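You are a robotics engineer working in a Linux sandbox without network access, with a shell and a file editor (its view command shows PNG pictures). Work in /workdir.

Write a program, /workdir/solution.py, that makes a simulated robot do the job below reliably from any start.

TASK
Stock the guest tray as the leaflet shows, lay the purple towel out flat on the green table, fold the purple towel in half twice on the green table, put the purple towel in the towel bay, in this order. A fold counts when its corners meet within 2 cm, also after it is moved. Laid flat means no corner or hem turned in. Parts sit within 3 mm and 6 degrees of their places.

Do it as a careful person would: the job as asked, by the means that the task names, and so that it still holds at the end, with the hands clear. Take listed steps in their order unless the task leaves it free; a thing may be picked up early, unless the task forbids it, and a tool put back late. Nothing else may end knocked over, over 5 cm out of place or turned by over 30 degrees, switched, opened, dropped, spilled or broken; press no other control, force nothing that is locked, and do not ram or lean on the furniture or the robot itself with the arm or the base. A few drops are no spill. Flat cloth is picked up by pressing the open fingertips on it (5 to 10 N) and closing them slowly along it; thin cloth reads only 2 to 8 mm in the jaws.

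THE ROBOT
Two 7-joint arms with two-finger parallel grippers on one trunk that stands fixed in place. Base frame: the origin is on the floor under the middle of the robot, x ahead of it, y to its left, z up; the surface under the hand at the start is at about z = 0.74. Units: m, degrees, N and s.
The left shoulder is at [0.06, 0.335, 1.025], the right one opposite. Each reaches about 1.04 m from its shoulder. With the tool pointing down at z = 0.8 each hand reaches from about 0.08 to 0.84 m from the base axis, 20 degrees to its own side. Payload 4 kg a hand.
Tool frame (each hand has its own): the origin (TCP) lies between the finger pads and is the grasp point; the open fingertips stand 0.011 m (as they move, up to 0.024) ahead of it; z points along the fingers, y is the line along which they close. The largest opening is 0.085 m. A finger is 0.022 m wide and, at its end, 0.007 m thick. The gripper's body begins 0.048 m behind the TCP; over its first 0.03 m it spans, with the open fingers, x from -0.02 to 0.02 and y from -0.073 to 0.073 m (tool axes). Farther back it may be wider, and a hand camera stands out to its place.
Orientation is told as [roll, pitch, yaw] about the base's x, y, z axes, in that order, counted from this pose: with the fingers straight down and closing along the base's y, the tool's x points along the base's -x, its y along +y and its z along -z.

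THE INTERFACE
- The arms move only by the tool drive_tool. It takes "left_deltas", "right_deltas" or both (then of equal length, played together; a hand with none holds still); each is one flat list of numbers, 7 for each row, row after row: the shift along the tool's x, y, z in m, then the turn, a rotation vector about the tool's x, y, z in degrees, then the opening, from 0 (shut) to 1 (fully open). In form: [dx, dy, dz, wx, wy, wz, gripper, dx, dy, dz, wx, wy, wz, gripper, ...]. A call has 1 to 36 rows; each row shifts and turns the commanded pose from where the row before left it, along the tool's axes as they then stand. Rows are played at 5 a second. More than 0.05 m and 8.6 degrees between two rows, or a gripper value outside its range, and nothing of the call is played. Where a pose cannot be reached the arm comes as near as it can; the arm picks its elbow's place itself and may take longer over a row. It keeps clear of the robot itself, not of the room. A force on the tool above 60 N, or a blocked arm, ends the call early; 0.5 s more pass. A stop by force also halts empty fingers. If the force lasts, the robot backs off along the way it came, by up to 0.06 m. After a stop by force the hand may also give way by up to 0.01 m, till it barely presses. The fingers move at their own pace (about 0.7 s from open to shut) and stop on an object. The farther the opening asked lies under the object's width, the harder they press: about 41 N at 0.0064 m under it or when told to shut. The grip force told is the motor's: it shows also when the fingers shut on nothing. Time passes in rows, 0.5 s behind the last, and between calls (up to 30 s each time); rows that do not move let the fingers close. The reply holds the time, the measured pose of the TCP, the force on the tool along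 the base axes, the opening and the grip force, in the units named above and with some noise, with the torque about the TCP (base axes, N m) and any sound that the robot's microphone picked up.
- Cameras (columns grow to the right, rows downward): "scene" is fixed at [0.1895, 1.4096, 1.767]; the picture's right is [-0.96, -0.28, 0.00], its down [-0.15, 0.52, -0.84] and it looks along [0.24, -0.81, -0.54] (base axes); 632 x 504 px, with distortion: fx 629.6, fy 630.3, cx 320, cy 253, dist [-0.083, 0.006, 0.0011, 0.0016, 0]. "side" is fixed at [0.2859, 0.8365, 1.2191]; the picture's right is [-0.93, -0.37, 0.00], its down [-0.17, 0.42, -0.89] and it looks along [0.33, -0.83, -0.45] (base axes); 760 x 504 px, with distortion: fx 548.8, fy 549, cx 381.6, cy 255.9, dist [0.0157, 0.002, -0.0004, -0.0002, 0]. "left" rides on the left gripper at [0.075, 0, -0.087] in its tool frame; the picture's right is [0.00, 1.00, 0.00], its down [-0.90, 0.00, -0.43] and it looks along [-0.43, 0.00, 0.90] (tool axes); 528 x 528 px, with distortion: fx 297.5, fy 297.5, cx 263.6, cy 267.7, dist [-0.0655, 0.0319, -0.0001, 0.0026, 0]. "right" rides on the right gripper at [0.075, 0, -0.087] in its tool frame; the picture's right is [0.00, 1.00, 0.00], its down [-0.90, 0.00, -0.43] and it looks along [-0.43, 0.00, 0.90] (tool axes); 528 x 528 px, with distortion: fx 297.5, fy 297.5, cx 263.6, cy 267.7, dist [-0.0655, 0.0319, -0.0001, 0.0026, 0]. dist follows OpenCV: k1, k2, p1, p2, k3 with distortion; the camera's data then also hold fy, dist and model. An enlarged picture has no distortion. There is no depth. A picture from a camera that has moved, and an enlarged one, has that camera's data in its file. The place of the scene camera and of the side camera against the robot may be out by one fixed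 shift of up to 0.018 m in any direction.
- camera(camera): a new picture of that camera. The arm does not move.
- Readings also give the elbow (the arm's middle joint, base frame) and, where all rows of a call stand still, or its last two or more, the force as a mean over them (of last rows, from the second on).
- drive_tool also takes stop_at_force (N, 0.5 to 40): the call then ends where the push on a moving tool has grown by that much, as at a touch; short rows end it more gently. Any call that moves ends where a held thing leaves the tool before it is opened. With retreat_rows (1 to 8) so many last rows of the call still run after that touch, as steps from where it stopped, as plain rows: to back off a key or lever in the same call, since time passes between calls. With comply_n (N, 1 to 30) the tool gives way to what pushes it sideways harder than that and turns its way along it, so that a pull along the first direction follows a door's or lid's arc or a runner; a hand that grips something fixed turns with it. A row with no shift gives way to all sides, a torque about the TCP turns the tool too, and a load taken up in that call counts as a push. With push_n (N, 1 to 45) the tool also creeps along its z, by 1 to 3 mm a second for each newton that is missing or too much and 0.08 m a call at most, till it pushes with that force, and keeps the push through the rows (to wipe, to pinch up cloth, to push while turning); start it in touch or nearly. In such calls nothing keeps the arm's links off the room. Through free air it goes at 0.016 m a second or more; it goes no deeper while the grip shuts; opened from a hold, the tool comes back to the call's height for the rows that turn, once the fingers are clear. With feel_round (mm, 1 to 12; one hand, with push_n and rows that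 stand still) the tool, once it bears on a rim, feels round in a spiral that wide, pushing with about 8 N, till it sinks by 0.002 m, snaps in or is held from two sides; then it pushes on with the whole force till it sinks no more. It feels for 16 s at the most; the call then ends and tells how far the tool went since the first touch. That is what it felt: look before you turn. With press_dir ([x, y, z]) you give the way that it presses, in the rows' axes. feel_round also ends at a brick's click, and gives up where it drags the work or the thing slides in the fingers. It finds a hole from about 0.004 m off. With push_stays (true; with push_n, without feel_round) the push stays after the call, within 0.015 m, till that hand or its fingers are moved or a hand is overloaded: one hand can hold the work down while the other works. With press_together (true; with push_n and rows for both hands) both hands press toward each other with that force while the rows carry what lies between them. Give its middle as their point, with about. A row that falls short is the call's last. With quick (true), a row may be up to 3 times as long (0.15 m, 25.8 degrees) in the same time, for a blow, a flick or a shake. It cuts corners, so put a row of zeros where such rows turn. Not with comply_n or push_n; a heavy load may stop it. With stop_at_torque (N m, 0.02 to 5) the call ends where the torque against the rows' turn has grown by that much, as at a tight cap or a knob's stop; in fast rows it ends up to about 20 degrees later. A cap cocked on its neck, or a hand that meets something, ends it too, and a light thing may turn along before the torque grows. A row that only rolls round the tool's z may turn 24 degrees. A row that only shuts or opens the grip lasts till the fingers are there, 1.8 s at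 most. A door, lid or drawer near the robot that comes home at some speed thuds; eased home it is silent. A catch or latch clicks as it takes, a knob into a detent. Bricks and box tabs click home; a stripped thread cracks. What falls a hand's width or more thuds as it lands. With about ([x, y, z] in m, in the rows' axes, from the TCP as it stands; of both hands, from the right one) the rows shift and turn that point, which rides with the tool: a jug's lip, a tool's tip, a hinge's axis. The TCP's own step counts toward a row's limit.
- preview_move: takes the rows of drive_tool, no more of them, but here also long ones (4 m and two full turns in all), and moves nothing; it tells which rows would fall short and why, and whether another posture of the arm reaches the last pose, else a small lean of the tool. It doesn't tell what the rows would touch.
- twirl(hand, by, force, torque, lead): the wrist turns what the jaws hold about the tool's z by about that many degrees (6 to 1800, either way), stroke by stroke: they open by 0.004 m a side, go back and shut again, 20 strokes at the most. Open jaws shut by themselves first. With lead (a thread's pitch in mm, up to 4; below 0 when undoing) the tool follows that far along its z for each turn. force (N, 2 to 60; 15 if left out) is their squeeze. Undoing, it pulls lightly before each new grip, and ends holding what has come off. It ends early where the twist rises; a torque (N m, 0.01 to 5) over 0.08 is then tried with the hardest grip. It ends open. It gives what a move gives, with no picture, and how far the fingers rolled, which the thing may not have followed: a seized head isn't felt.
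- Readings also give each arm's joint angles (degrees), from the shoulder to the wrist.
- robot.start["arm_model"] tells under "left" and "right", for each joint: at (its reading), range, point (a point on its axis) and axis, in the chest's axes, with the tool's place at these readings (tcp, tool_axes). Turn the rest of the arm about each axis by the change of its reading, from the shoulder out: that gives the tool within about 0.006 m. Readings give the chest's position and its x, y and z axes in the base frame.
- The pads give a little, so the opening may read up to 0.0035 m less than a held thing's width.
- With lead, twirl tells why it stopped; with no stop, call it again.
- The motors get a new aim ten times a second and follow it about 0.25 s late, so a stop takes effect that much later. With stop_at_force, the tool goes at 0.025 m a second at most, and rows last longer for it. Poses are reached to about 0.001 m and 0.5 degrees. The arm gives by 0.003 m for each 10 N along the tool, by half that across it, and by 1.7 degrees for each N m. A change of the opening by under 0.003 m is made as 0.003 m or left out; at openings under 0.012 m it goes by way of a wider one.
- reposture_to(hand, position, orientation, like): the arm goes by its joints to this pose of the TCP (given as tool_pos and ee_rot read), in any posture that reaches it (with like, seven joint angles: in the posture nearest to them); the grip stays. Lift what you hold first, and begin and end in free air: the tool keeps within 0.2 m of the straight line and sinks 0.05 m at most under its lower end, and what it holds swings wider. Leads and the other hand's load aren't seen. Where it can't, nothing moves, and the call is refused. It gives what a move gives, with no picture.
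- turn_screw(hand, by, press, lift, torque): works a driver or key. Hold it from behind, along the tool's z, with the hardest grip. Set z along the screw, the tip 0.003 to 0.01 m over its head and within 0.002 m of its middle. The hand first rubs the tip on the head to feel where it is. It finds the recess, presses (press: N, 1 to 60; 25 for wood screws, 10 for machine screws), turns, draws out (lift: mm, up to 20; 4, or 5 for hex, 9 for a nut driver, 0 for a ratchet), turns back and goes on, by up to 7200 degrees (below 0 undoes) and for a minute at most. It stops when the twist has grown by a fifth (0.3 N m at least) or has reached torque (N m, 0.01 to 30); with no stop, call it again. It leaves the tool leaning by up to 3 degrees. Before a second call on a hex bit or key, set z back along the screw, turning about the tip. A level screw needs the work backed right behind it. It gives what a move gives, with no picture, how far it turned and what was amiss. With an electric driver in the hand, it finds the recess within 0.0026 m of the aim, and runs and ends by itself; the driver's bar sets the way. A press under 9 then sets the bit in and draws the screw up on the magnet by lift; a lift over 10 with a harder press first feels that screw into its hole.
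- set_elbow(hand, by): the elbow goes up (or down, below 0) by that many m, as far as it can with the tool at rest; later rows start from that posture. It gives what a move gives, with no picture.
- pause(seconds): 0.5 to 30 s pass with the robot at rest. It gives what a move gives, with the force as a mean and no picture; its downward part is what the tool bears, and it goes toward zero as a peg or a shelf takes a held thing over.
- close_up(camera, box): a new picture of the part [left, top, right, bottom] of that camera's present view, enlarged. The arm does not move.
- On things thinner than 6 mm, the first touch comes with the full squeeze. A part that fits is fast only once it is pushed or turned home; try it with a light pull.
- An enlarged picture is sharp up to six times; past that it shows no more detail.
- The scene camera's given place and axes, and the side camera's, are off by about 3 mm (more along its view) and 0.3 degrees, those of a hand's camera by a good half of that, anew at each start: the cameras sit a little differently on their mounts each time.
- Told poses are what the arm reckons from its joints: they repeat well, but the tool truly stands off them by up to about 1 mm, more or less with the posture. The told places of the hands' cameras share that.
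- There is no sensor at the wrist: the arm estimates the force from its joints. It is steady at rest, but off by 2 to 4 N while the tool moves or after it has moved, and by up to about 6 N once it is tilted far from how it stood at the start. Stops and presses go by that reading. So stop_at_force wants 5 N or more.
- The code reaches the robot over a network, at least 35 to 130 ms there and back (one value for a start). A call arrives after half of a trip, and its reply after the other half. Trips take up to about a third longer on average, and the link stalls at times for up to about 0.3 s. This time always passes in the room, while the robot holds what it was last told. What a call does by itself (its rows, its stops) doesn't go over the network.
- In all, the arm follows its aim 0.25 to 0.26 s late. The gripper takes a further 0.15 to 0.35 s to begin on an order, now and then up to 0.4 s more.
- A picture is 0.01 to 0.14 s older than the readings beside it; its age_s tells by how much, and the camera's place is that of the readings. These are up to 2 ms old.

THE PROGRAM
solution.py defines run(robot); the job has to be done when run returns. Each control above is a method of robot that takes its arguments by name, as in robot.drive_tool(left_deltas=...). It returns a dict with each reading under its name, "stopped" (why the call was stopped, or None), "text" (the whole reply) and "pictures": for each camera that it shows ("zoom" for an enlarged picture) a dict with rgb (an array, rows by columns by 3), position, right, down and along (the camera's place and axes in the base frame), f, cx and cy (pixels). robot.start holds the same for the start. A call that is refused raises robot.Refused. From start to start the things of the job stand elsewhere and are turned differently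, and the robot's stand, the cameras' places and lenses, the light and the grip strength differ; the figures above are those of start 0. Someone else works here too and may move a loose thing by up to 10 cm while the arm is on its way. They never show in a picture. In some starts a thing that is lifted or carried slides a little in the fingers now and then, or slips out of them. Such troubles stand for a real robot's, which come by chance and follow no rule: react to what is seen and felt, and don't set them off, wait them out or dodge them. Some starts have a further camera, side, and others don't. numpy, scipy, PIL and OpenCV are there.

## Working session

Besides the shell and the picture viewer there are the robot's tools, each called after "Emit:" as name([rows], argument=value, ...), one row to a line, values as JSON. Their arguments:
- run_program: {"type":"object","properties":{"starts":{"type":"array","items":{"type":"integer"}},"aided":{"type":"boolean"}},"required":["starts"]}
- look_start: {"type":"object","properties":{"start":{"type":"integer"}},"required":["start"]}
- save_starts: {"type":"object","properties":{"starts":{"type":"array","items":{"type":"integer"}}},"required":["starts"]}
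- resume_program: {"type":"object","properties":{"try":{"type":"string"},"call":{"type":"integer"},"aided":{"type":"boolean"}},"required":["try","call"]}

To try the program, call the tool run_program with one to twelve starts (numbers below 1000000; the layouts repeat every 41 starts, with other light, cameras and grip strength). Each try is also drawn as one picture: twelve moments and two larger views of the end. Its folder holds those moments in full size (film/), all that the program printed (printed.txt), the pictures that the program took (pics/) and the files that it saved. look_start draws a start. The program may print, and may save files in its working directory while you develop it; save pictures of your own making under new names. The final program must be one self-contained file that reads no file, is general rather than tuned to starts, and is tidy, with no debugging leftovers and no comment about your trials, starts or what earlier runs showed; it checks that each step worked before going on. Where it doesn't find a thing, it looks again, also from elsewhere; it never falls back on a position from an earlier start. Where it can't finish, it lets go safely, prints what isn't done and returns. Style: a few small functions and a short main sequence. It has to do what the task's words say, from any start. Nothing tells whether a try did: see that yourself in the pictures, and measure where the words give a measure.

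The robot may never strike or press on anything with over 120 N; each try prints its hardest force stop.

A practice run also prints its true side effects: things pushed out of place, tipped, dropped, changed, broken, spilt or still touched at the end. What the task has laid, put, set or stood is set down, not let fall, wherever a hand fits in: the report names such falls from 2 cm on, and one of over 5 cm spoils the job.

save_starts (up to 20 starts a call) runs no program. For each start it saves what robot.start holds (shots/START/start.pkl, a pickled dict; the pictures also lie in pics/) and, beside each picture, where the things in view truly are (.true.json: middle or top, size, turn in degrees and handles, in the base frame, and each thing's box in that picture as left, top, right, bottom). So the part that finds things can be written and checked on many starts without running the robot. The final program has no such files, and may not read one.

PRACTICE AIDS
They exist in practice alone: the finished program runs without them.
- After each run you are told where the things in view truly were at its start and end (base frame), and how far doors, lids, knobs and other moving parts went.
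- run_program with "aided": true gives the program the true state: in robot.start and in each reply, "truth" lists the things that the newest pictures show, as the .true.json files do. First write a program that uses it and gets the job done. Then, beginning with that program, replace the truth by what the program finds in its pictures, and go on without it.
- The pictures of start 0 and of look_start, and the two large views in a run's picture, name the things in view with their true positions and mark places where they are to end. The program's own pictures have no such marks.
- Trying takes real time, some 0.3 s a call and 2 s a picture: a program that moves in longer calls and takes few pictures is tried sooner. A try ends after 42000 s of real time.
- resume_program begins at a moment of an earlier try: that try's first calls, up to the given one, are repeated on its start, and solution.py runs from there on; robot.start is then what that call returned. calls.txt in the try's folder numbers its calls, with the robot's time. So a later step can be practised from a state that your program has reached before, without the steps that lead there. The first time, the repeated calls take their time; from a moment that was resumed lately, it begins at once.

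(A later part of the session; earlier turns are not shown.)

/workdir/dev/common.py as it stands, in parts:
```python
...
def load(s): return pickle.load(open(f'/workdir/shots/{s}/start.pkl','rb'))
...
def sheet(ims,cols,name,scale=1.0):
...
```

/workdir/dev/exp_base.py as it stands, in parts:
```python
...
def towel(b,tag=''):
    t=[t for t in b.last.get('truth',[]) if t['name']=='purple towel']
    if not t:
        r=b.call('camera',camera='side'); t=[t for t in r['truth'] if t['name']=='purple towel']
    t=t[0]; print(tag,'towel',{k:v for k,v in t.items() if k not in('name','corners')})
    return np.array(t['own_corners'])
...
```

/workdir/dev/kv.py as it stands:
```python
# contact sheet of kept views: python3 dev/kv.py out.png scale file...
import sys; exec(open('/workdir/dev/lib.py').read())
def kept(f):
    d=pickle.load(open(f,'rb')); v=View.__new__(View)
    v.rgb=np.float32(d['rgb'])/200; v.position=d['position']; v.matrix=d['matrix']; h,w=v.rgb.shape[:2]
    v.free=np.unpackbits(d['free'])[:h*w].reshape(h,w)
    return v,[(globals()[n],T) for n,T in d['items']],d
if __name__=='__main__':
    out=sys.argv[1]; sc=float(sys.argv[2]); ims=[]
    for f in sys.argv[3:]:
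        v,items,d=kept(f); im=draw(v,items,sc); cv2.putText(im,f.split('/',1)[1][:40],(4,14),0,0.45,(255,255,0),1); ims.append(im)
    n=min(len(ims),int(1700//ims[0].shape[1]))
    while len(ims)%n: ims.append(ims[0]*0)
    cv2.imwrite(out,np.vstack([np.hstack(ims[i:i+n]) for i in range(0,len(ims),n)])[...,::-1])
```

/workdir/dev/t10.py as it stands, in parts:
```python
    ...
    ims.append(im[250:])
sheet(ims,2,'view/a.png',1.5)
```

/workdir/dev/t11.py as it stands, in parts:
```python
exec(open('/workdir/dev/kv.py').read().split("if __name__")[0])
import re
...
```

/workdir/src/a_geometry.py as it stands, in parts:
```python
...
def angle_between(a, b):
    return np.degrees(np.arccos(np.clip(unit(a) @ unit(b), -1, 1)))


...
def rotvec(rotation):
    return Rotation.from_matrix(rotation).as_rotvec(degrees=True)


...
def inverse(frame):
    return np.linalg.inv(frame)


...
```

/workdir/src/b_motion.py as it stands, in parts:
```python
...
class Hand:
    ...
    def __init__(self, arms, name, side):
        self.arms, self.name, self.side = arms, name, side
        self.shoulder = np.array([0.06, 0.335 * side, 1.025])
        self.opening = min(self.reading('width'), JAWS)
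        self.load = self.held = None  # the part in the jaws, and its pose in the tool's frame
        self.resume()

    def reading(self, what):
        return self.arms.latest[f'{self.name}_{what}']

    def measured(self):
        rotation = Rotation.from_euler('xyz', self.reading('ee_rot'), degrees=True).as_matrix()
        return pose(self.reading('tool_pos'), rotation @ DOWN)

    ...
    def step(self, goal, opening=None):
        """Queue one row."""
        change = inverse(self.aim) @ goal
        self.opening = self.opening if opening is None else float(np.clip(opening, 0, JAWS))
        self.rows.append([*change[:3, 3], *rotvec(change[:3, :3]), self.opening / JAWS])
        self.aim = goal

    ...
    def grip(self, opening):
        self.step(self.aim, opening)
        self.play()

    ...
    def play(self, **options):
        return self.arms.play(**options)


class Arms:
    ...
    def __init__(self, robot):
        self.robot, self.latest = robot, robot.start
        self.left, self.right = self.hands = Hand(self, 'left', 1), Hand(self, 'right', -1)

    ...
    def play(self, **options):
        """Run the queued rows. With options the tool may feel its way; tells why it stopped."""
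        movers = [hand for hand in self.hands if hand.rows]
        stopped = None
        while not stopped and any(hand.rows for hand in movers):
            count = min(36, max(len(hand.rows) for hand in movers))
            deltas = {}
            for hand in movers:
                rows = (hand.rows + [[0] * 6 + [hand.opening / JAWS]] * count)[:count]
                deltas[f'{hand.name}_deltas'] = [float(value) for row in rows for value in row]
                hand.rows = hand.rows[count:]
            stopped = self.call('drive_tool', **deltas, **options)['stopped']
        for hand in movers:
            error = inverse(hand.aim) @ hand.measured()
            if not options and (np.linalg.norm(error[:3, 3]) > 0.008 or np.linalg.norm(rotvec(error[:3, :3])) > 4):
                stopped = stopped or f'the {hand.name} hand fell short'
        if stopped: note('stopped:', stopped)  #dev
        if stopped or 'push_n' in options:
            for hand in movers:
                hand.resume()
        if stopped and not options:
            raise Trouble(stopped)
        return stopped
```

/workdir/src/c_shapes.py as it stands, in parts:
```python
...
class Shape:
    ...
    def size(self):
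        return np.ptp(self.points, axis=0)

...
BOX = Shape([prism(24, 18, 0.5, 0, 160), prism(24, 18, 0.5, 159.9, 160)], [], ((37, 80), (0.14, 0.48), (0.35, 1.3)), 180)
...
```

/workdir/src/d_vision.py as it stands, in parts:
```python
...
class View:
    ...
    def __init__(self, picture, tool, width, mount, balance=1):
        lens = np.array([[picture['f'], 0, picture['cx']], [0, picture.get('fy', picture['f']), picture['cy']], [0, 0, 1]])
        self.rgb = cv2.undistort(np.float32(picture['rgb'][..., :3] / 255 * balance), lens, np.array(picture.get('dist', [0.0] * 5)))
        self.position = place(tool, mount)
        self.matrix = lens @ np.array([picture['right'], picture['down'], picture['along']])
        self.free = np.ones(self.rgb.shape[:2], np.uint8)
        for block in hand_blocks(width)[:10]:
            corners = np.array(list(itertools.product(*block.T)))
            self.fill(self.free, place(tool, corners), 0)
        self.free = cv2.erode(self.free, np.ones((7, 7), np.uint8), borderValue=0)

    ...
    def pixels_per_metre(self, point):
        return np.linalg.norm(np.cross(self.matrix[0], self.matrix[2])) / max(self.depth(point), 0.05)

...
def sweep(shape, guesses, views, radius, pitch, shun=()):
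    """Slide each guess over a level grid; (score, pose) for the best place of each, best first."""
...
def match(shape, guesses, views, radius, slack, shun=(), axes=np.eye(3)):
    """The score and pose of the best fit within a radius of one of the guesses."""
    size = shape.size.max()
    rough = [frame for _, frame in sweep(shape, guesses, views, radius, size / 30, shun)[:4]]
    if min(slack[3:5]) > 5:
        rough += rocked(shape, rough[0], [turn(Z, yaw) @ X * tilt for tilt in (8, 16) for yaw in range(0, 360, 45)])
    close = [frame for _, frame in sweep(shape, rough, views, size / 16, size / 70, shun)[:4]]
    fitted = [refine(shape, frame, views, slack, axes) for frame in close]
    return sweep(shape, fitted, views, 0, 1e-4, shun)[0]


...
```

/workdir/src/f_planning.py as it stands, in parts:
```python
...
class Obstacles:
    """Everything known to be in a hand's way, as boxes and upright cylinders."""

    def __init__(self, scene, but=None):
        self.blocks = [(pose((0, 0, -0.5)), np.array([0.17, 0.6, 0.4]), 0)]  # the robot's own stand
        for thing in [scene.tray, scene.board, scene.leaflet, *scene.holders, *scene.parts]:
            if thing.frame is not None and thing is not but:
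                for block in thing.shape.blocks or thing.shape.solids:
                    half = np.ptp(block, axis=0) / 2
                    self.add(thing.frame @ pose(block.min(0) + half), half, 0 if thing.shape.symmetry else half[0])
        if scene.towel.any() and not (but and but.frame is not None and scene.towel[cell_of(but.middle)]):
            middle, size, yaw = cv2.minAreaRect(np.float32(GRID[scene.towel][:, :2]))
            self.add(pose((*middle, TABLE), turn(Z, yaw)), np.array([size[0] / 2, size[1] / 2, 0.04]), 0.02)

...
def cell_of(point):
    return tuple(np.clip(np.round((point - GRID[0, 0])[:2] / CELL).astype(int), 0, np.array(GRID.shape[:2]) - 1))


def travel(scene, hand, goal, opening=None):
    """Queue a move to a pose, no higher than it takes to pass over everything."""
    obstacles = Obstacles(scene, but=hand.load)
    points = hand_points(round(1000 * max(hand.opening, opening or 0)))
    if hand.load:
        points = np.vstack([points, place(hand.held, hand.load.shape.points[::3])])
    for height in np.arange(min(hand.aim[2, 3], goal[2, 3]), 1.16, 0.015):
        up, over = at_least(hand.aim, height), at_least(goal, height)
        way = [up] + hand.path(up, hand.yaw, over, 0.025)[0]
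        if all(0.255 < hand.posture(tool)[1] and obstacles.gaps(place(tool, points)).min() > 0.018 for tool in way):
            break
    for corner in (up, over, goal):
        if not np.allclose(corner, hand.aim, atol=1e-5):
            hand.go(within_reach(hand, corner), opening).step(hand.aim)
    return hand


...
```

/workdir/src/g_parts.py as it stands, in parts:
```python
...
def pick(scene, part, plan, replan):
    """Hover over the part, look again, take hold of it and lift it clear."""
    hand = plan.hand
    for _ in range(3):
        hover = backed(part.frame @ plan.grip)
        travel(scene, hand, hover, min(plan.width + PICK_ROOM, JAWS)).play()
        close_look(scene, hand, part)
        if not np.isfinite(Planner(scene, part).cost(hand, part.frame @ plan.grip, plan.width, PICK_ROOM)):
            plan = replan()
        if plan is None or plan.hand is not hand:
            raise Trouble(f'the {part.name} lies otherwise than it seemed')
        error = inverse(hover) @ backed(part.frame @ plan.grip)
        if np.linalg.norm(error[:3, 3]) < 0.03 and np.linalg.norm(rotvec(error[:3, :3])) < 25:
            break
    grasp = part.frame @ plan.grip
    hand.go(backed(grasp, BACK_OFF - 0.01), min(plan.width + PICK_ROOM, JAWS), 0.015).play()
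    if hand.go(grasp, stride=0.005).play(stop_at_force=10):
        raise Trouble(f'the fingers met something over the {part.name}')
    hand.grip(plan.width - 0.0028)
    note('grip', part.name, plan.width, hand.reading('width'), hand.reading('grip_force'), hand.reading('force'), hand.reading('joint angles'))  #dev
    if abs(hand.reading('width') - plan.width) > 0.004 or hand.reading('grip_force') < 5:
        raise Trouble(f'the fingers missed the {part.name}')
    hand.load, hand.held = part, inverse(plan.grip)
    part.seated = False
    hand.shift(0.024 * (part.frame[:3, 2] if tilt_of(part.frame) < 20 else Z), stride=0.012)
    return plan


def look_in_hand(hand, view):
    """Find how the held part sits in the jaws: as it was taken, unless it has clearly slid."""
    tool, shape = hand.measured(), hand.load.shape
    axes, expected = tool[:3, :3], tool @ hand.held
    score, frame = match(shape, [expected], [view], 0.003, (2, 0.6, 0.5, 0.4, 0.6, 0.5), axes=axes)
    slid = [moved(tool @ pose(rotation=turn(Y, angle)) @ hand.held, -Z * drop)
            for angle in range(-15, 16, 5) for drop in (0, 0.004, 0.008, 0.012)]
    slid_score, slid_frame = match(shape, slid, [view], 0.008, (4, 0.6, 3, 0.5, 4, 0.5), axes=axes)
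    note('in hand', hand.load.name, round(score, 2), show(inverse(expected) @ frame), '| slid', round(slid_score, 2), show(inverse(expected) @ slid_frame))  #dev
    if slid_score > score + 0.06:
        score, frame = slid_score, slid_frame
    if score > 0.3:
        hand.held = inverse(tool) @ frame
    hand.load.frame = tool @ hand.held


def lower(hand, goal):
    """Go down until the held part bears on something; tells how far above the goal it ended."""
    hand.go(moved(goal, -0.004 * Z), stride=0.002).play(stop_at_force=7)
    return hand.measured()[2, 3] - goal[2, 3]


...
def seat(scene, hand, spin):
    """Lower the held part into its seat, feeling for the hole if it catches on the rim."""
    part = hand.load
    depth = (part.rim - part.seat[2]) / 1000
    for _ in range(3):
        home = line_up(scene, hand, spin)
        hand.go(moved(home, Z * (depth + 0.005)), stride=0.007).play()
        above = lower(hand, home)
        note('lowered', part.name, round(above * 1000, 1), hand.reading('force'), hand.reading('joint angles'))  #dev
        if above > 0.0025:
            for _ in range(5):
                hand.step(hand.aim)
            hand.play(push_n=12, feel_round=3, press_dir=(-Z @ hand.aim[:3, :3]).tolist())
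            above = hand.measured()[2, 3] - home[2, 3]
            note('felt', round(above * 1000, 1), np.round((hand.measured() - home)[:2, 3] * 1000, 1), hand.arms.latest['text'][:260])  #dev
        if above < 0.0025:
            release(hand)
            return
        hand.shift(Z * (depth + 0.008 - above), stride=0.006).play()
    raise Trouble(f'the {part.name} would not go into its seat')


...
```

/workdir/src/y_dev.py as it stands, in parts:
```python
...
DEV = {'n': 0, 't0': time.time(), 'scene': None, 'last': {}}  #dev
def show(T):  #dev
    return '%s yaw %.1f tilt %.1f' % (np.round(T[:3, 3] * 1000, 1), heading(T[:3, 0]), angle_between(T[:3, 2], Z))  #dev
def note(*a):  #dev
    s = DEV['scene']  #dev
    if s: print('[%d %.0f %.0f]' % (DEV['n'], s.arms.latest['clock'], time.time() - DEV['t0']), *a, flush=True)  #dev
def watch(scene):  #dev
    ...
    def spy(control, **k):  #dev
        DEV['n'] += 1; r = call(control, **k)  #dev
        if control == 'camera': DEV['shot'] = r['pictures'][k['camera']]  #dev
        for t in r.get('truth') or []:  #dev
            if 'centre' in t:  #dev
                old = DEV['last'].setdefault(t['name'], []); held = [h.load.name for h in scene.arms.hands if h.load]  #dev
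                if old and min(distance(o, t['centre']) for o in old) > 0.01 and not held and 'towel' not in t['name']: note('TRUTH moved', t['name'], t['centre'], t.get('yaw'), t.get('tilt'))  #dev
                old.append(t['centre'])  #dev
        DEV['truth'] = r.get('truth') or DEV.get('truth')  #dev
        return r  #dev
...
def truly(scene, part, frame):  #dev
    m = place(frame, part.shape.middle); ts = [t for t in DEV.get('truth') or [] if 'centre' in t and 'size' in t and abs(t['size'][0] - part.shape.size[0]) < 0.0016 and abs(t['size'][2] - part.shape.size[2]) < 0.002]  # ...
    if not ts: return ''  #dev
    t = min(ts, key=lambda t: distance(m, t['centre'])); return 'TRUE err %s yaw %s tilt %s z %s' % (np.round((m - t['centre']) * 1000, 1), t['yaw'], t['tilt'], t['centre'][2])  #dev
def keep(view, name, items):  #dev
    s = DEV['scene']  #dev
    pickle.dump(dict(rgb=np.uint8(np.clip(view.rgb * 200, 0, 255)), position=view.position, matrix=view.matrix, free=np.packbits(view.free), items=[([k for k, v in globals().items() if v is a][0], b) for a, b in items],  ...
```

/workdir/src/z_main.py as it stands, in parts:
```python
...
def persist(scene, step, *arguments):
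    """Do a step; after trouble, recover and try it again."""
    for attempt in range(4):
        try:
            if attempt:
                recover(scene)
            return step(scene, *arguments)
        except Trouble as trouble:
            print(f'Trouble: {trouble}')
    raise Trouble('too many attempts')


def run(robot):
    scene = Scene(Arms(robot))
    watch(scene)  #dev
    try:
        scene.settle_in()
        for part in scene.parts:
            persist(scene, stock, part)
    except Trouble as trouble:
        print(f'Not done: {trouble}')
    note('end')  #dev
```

```bash
cd /workdir && cut -c1-200 runs/014_start2/printed.txt | grep -v "update\|^left_" | sed -n 8,62p; cat > dev/t12.py <<'EOF'
exec(open('/workdir/dev/kv.py').read().split("if __name__")[0])
ims=[]
for f in sys.argv[1:]:
    v,items,d=kept(f); im=np.uint8(np.clip(v.rgb**0.7,0,1)*255)[170:440,174:354]; ims.append(cv2.resize(im,None,fx=2.3,fy=2.3,interpolation=cv2.INTER_CUBIC)); cv2.putText(ims[-1],f[9:32],(4,14),0,0.5,(255,0,0),1)
sheet(ims,4,'view/a.png',1)
EOF
python3 dev/t12.py runs/014_start2/v0{29,35,83}* runs/014_start2/v{115,147,185}* runs/014_start7/v{029,045}*
```

```text
[21 49 176] set down -0.8 [2.1, -0.2, 1.5]
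[22 50 182] seat cup 0.64 grip [ 0.   0.  70.4] yaw 135.0 tilt 180.0
[24 55 198] close cup 0.71 [376.7 -68.1 738. ] yaw 4.6 tilt 0.0
[24 55 198]   level 0.71 [376.4 -67.7 739.9] yaw 6.3 tilt 0.0 TRUE err [-0.6 -0.7  0.4] yaw -155.0 tilt 0 z 0.777
[27 61 214] grip cup 0.056 0.0553 20.2 [-0.3, -1.5, 0.2] [28.2, 34.9, -16.2, 111.3, 16.3, 36.2, 80.1]
[29 66 232] in hand cup 0.68 [-0.9  1.2 -0.1] yaw 0.0 tilt 0.7 | slid 0.67 [-0.9  1.1 -1. ] yaw 0.0 tilt 1.0
[29 66 232] tray 0.63 [ 521.4 -497.   739.2] yaw -96.8 tilt 0.2 seat moved [ 0.  -2.7  0.8]
[31 69 246] stopped: stopped in row 8 (right hand): the force on the tool changed by as much as was asked; the commanded pose now lies on the row's line, as far along as the tool got
[31 69 246] lowered cup 10.2 [-1.2, -0.4, 0.6] [-19.8, 53.7, -18.4, 63.9, 16.9, 64.0, 144.6]
[32 87 353] felt 6.1 [-2.2  1.1] clock: 86.6
[35 89 365] in hand cup 0.5 [ 3.7 -4.7 -0.2] yaw 0.0 tilt 0.4 | slid 0.7 [ 4.3 -4.9  0.7] yaw 0.1 tilt 5.7
[35 89 365] tray 0.9 [ 519.  -496.9  739.5] yaw -97.7 tilt 0.2 seat moved [-1.8 -2.   0.4]
[37 90 372] in hand cup 0.67 [-0.2 -0.4  0.2] yaw -0.0 tilt 0.3 | slid 0.67 [-0.2 -0.4  0.3] yaw -0.0 tilt 0.3
[37 90 372] tray 0.88 [ 519.1 -496.9  739.4] yaw -97.7 tilt 0.2 seat moved [ 0.1  0.  -0.1]
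[39 94 391] stopped: stopped in row 11 (right hand): the force on the tool changed by as much as was asked; the commanded pose now lies on the row's line, as far along as the tool got
[39 94 391] lowered cup -3.2 [-1.4, -0.9, 3.0] [-21.4, 58.8, -20.3, 56.2, 14.8, 71.9, 146.9]
[42 97 403] check cup 0.83 [-0.7 -0.3 -0.6] yaw -0.6 tilt 0.7 TRUE err [-0.6  0.1 -0.6] yaw -143.0 tilt 0 z 0.791
[43 97 405] relay lid left 0.09 [376. -68. 740.] yaw -15.0 tilt 0.0 grip [ 0.   0.  39.1] yaw -165.0 tilt 180.0
[45 100 413] close lid 0.84 [405.9 250.9 747.1] yaw 0.8 tilt 0.4
[45 100 413]   level 0.83 [405.9 250.9 747. ] yaw 1.8 tilt 0.0 TRUE err [ 1.  -0.1 -0. ] yaw -93.0 tilt 0 z 0.761
[48 105 425] grip lid 0.015 0.0157 20.3 [0.0, -0.9, 1.1] [9.7, 32.6, -3.6, 122.8, 3.8, 25.0, 148.6]
[50 110 442] in hand lid 0.37 [-0.1 -0.3  0. ] yaw 0.0 tilt 0.0 | slid 0.41 [  5.7  -1.  -10.1] yaw -0.1 tilt 5.1
[52 114 457] stopped: stopped in row 7 (left hand): the force on the tool changed by as much as was asked; the commanded pose now lies on the row's line, as far along as the tool got
[52 114 457] set down -1.0 [-1.3, -1.3, 1.7]
[53 115 460] seat lid 0.88 grip [ 0.   0.  39.1] yaw 150.0 tilt 180.0
[55 119 470] close lid 0.78 [375.  -66.6 739.9] yaw -0.6 tilt 0.7
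[55 119 471]   level 0.78 [375.1 -66.7 740. ] yaw -2.1 tilt 0.0 TRUE err [-0.9 -0.7 -0. ] yaw -108.0 tilt 0 z 0.754
[58 125 484] grip lid 0.015 0.0157 20.1 [-0.2, 0.2, 1.6] [27.1, 38.8, -18.4, 112.5, 22.1, 32.0, 89.3]
[60 130 501] in hand lid 0.58 [1.  0.3 0. ] yaw 0.0 tilt 0.0 | slid 0.59 [ 0.3 -0.   0.6] yaw 0.4 tilt 10.2
[60 130 501] tray 0.88 [ 519.3 -496.5  739.4] yaw -97.6 tilt 0.3 seat moved [0.1 0.6 0. ]
[62 133 515] lowered lid 0.0 [-2.1, 0.3, 5.3] [-19.7, 51.6, -17.7, 62.5, 14.6, 67.8, 145.3]
[65 136 525] check lid 0.69 [-0.2 -1.4  0.1] yaw -0.7 tilt 1.1 TRUE err [-0.7  0.1  0.6] yaw -117.0 tilt 0 z 0.836
[66 136 527] relay toothbrush box left 0.11 [376. -68. 740.] yaw 90.0 tilt 0.0 grip [  0.    0.  149.4] yaw 180.0 tilt 180.0
[68 139 533] close toothbrush box 0.87 [578.6 202.8 745.5] yaw 87.7 tilt 0.2
[68 139 533]   level 0.86 [578.7 202.4 746.9] yaw 87.6 tilt 0.0 TRUE err [ 0.7 -0.6 -0.1] yaw -93.0 tilt 0 z 0.827
[71 145 545] grip toothbrush box 0.018 0.0175 8.7 [0.7, -1.7, 1.1] [20.6, 38.0, 11.4, 80.8, -7.6, 61.9, 84.5]
[73 149 560] in hand toothbrush box 0.6 [ 1.3  0.7 -0. ] yaw -0.1 tilt 0.4 | slid 0.68 [  4.4   1.  -11.4] yaw -0.1 tilt 0.7
[75 152 573] set down -4.4 [-0.8, -0.5, -0.5]
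[76 154 577] seat toothbrush box 1.07 grip [  0.    0.  149.4] yaw -0.0 tilt 180.0
[78 157 587] close toothbrush box 0.91 [374.5 -70.5 737.1] yaw 90.0 tilt 0.3
[78 157 587]   level 0.91 [375.1 -69.5 739.9] yaw 90.8 tilt 0.1 TRUE err [-0.8  0.6 -0.1] yaw -90.0 tilt 0 z 0.82
[81 162 602] grip toothbrush box 0.018 0.0175 8.2 [-1.0, -0.8, 0.2] [28.4, 25.7, -15.2, 106.6, 8.6, 49.0, 42.9]
[83 168 622] in hand toothbrush box 0.45 [2.6 0.  0. ] yaw -0.0 tilt 0.3 | slid 0.62 [ -0.3  -0.4 -11.9] yaw -0.0 tilt 1.0
[83 168 622] tray 0.88 [ 519.2 -496.7  739.2] yaw -97.6 tilt 0.3 seat moved [-0.2 -0.5 -0.2]
[85 169 628] in hand toothbrush box 0.57 [-0.1 -0.4  0. ] yaw -0.1 tilt 0.1 | slid 0.73 [ -0.5  -0.9 -11.8] yaw 0.0 tilt 0.3
[85 169 629] tray 0.88 [ 519.3 -496.3  738.9] yaw -97.6 tilt 0.3 seat moved [ 0.1  0.4 -0.3]
[87 171 634] in hand toothbrush box 0.76 [ 2.8  0.  -0. ] yaw -0.0 tilt 0.6 | slid 0.84 [ -0.    0.1 -12.1] yaw 0.0 tilt 0.2
[87 171 634] tray 0.88 [ 519.3 -496.3  739.1] yaw -97.6 tilt 0.3 seat moved [0.  0.1 0.1]
[89 172 640] in hand toothbrush box 0.85 [ 2.5  0.  -0. ] yaw -0.0 tilt 0.6 | slid 0.86 [ 1.7  0.  -4.4] yaw -0.0 tilt 0.9
[89 172 640] tray 0.88 [ 519.5 -496.6  738.9] yaw -97.6 tilt 0.3 seat moved [ 0.1 -0.3 -0.1]
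Trouble: the toothbrush box would not line up with its seat
[94 180 673] in hand toothbrush box 0.76 [-2.7  0.6 -0. ] yaw 0.1 tilt 0.2 | slid 0.9 [-12.2   0.2  -2.8] yaw 0.0 tilt 4.3
[96 184 684] set down -2.3 [-1.0, -1.7, 0.9]
[97 185 688] TRUTH moved toothbrush box [0.376, -0.06, 0.82] -97.0 0
[108 194 756] seat toothbrush box 1.04 grip [  0.    0.  149.4] yaw -0.0 tilt 180.0
```

View /workdir/view/a.png

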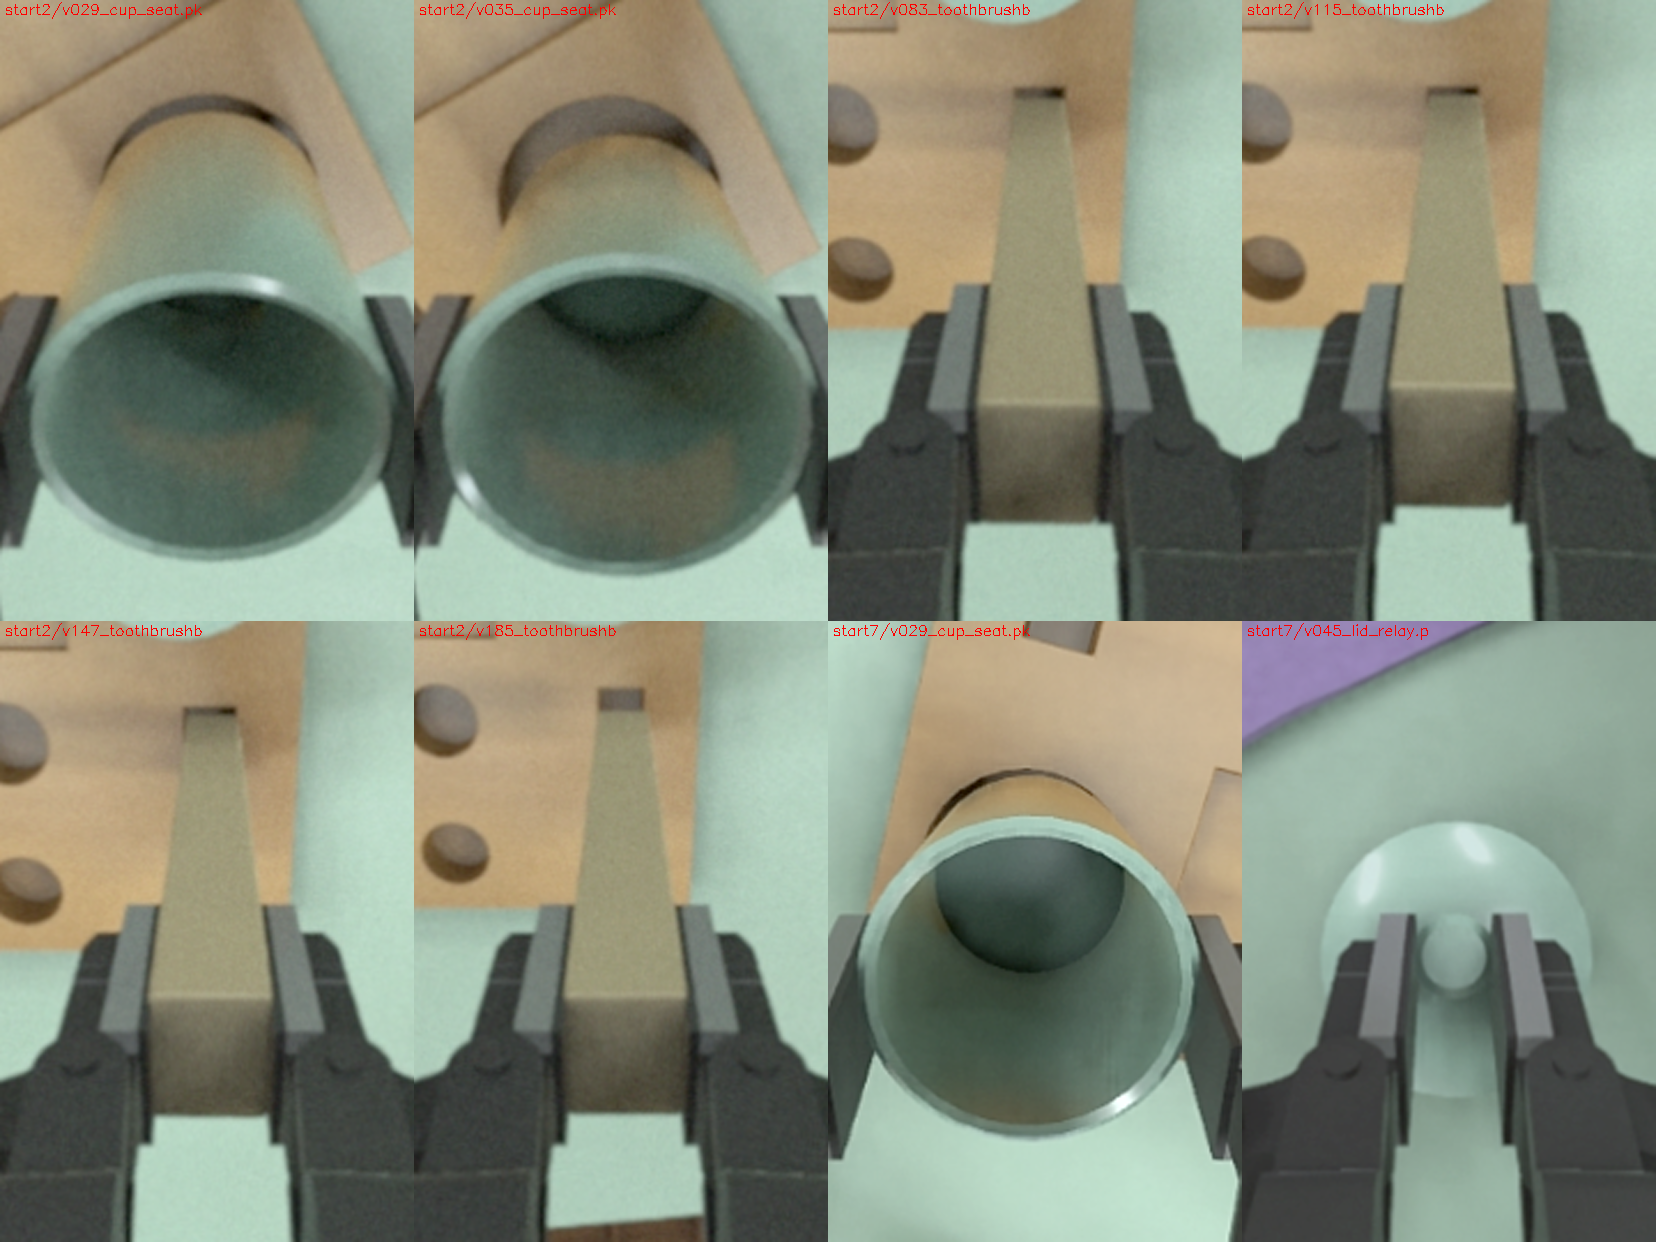

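```bash
cd /workdir && python3 dev/kv.py view/a.png 1.6 runs/014_start2/v029* runs/014_start2/v037*
```

```text
(no output)
```

View /workdir/view/a.png

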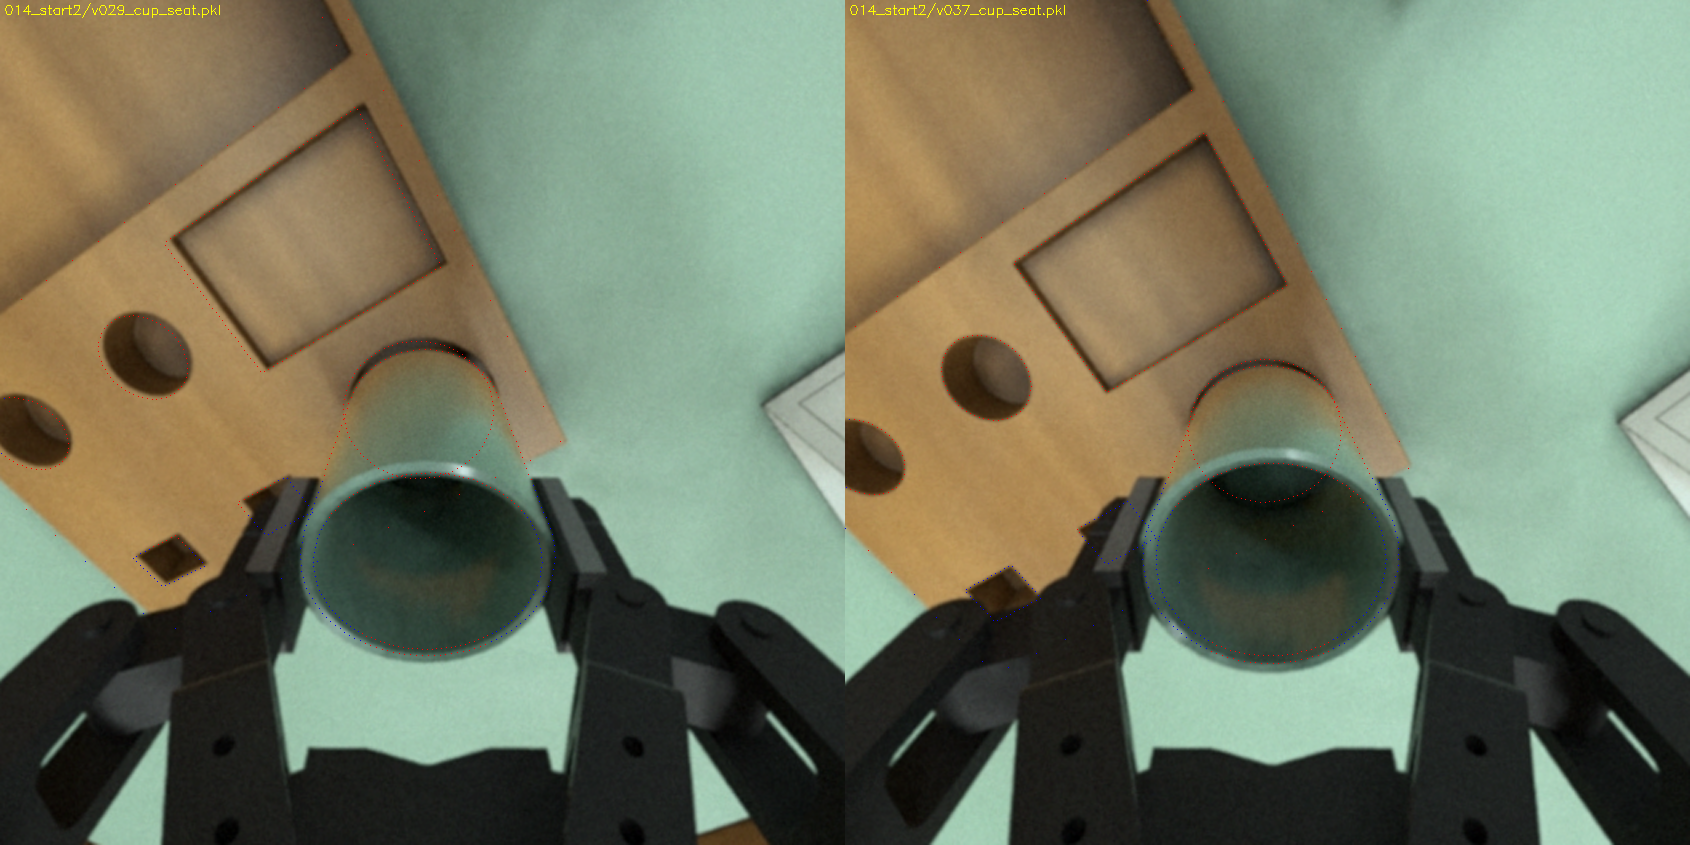

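```bash
cd /workdir && python3 - <<'EOF'
def sub(p,a,b,n=1):
    s=open(p).read(); assert a in s,(p,a); open(p,'w').write(s.replace(a,b) if n==0 else s.replace(a,b,n))
sub('src/d_vision.py','''    size = shape.size.max()
    rough = [frame for _, frame in sweep(shape, guesses, views, radius, size / 30, shun)[:4]]
''','''    coarse = min(shape.size.max() / 30, radius / 3)
    fine = min(coarse / 2.3, 2.5 / max(view.pixels_per_metre(guesses[0][:3, 3]) for view in views))
    rough = [frame for _, frame in sweep(shape, guesses, views, radius, coarse, shun)[:4]]
''')
sub('src/d_vision.py','sweep(shape, rough, views, size / 16, size / 70, shun)','sweep(shape, rough, views, 1.9 * coarse, fine, shun)')
sub('src/d_vision.py','self.free = cv2.erode(self.free, np.ones((7, 7), np.uint8), borderValue=0)','self.free = cv2.erode(self.free, np.ones((5, 5), np.uint8), borderValue=0)')
sub('src/g_parts.py','''    score, frame = match(shape, [expected], [view], 0.003, (2, 0.6, 0.5, 0.4, 0.6, 0.5), axes=axes)
''','''    score, frame = match(shape, [expected], [view], 0.003, (2, 0.6, 1.5, 0.4, 0.6, 0.5), axes=axes)
''')
sub('src/g_parts.py','''    note('in hand', hand.load.name, round(score, 2), show(inverse(expected) @ frame), '| slid', round(slid_score, 2), show(inverse(expected) @ slid_frame))  #dev
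    if slid_score > score + 0.06:
''','''    note('in hand', hand.load.name, round(score, 2), rel(frame, expected, axes), '| slid', round(slid_score, 2), rel(slid_frame, expected, axes), '| servo', rel(tool, hand.aim, axes))  #dev
    note('   exp', truly(None, hand.load, expected), 'fit', truly(None, hand.load, frame)[9:27], 'slid', truly(None, hand.load, slid_frame)[9:27])  #dev
    if slid_score > score + 0.04 + 0.008 * angle_between(slid_frame[:3, 2], frame[:3, 2]):
''')
sub('src/g_parts.py','''    hand.grip(plan.width - 0.0028)
    note('grip', part.name, plan.width, hand.reading('width'), hand.reading('grip_force'), hand.reading('force'), hand.reading('joint angles'))  #dev
''','''    hand.grip(plan.width - (DEV['squeeze'] if part.shape is BOX else 0.0028))
    note('grip', part.name, plan.width, hand.reading('width'), hand.reading('grip_force'), rel(hand.measured(), grasp, grasp[:3, :3]), hand.reading('joint angles'))  #dev
''')
sub('src/g_parts.py','''        if above > 0.0025:
            for _ in range(5):
                hand.step(hand.aim)
            hand.play(push_n=12, feel_round=3, press_dir=(-Z @ hand.aim[:3, :3]).tolist())
''','''        if 0.0015 < above < depth - 0.002:
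            above = lower(hand, home, 10)
            note('  again', round(above * 1000, 1))  #dev
        if above > 0.4 * depth:
            for _ in range(5):
                hand.step(hand.aim)
            hand.play(push_n=9, feel_round=3, press_dir=(-Z @ hand.aim[:3, :3]).tolist())
''')
sub('src/g_parts.py',"hand.arms.latest['text'][:260])","hand.arms.latest['stopped'])")
sub('src/g_parts.py','        if above < 0.0025:\n','        if above < 0.4 * depth:\n')
sub('src/g_parts.py','def lower(hand, goal):','def lower(hand, goal, force=7):')
sub('src/g_parts.py','.play(stop_at_force=7)','.play(stop_at_force=force)')
sub('src/b_motion.py',"if stopped: note('stopped:', stopped)  #dev","if stopped and 'force on the tool changed' not in stopped and 'feel_round' not in options: note('stopped:', stopped)  #dev")
s=open('src/y_dev.py').read()
s+='''def rel(F, E, axes):  #dev
    return '%s r%s' % (np.round((F[:3, 3] - E[:3, 3]) @ axes * 1000, 1), np.round(rotvec(F[:3, :3] @ E[:3, :3].T) @ axes, 1))  #dev
def dump(scene):  #dev
    pickle.dump(dict(latest={k: v for k, v in scene.arms.latest.items() if k != 'pictures'}, things=[(t.name, t.frame, t.lost, getattr(t, 'seated', None)) for t in [scene.tray, scene.board, scene.leaflet, *scene.parts]], holders=[t.frame for t in scene.holders], maps=[np.packbits(m > 0) for m in (scene.table, scene.bare, scene.towel)], mounts={h.name: m for h, m in scene.mounts.items()}, balances={h.name: m for h, m in scene.balances.items()}), open('s%03d.pkl' % DEV['n'], 'wb'))  #dev
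'''
s=s.replace("pickle.dump(dict(rgb=np.uint8(np.clip(view.rgb * 200, 0, 255)),","pickle.dump(dict(truth=DEV.get('truth'), widths={h.name: h.reading('width') for h in s.arms.hands}, rgb=np.uint8(np.clip(view.rgb * 200, 0, 255)),")
s=s.replace("and not held and 'towel' not in t['name']","and not held and DEV['n'] > 3 and 'towel' not in t['name']")
open('src/y_dev.py','w').write(s)
sub('src/z_main.py','''            print(f'Trouble: {trouble}')
''','''            print(f'Trouble: {trouble}')
            dump(scene)  #dev
''')
sub('src/z_main.py','''        for part in scene.parts:
''','''        dump(scene)  #dev
        DEV['squeeze'] = {0: 0.004, 1: 0.005, 2: 0.0065, 3: 0.018}[int(round(robot.start['left_tool_pos'][0] * 1e4)) % 4]; note('squeeze', DEV['squeeze'])  #dev
        for part in scene.parts[2:]:
''')
sub('src/f_planning.py','''    def __init__(self, scene, but=None):''','''    def __init__(self, scene, but=None, towel=False):''')
sub('src/f_planning.py','''        if scene.towel.any() and not (but and but.frame is not None and scene.towel[cell_of(but.middle)]):''','''        if towel and scene.towel.any():''')
sub('src/f_planning.py','''Obstacles(scene, but=hand.load)''','''Obstacles(scene, but=hand.load, towel=True)''')
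EOF
./build.sh; python3 - <<'EOF'
import pickle
for s in range(41):
    d=pickle.load(open(f'/workdir/shots/{s}/start.pkl','rb')); print(s,int(round(d['left_tool_pos'][0]*1e4))%4,end='; ')
EOF
```

```text
1255 solution.py
0 3; 1 1; 2 2; 3 0; 4 3; 5 2; 6 1; 7 2; 8 0; 9 3; 10 2; 11 1; 12 2; 13 0; 14 0; 15 1; 16 1; 17 2; 18 0; 19 3; 20 3; 21 2; 22 0; 23 0; 24 3; 25 3; 26 2; 27 1; 28 0; 29 3; 30 2; 31 0; 32 0; 33 0; 34 2; 35 3; 36 0; 37 1; 38 1; 39 0; 40 0; 
```

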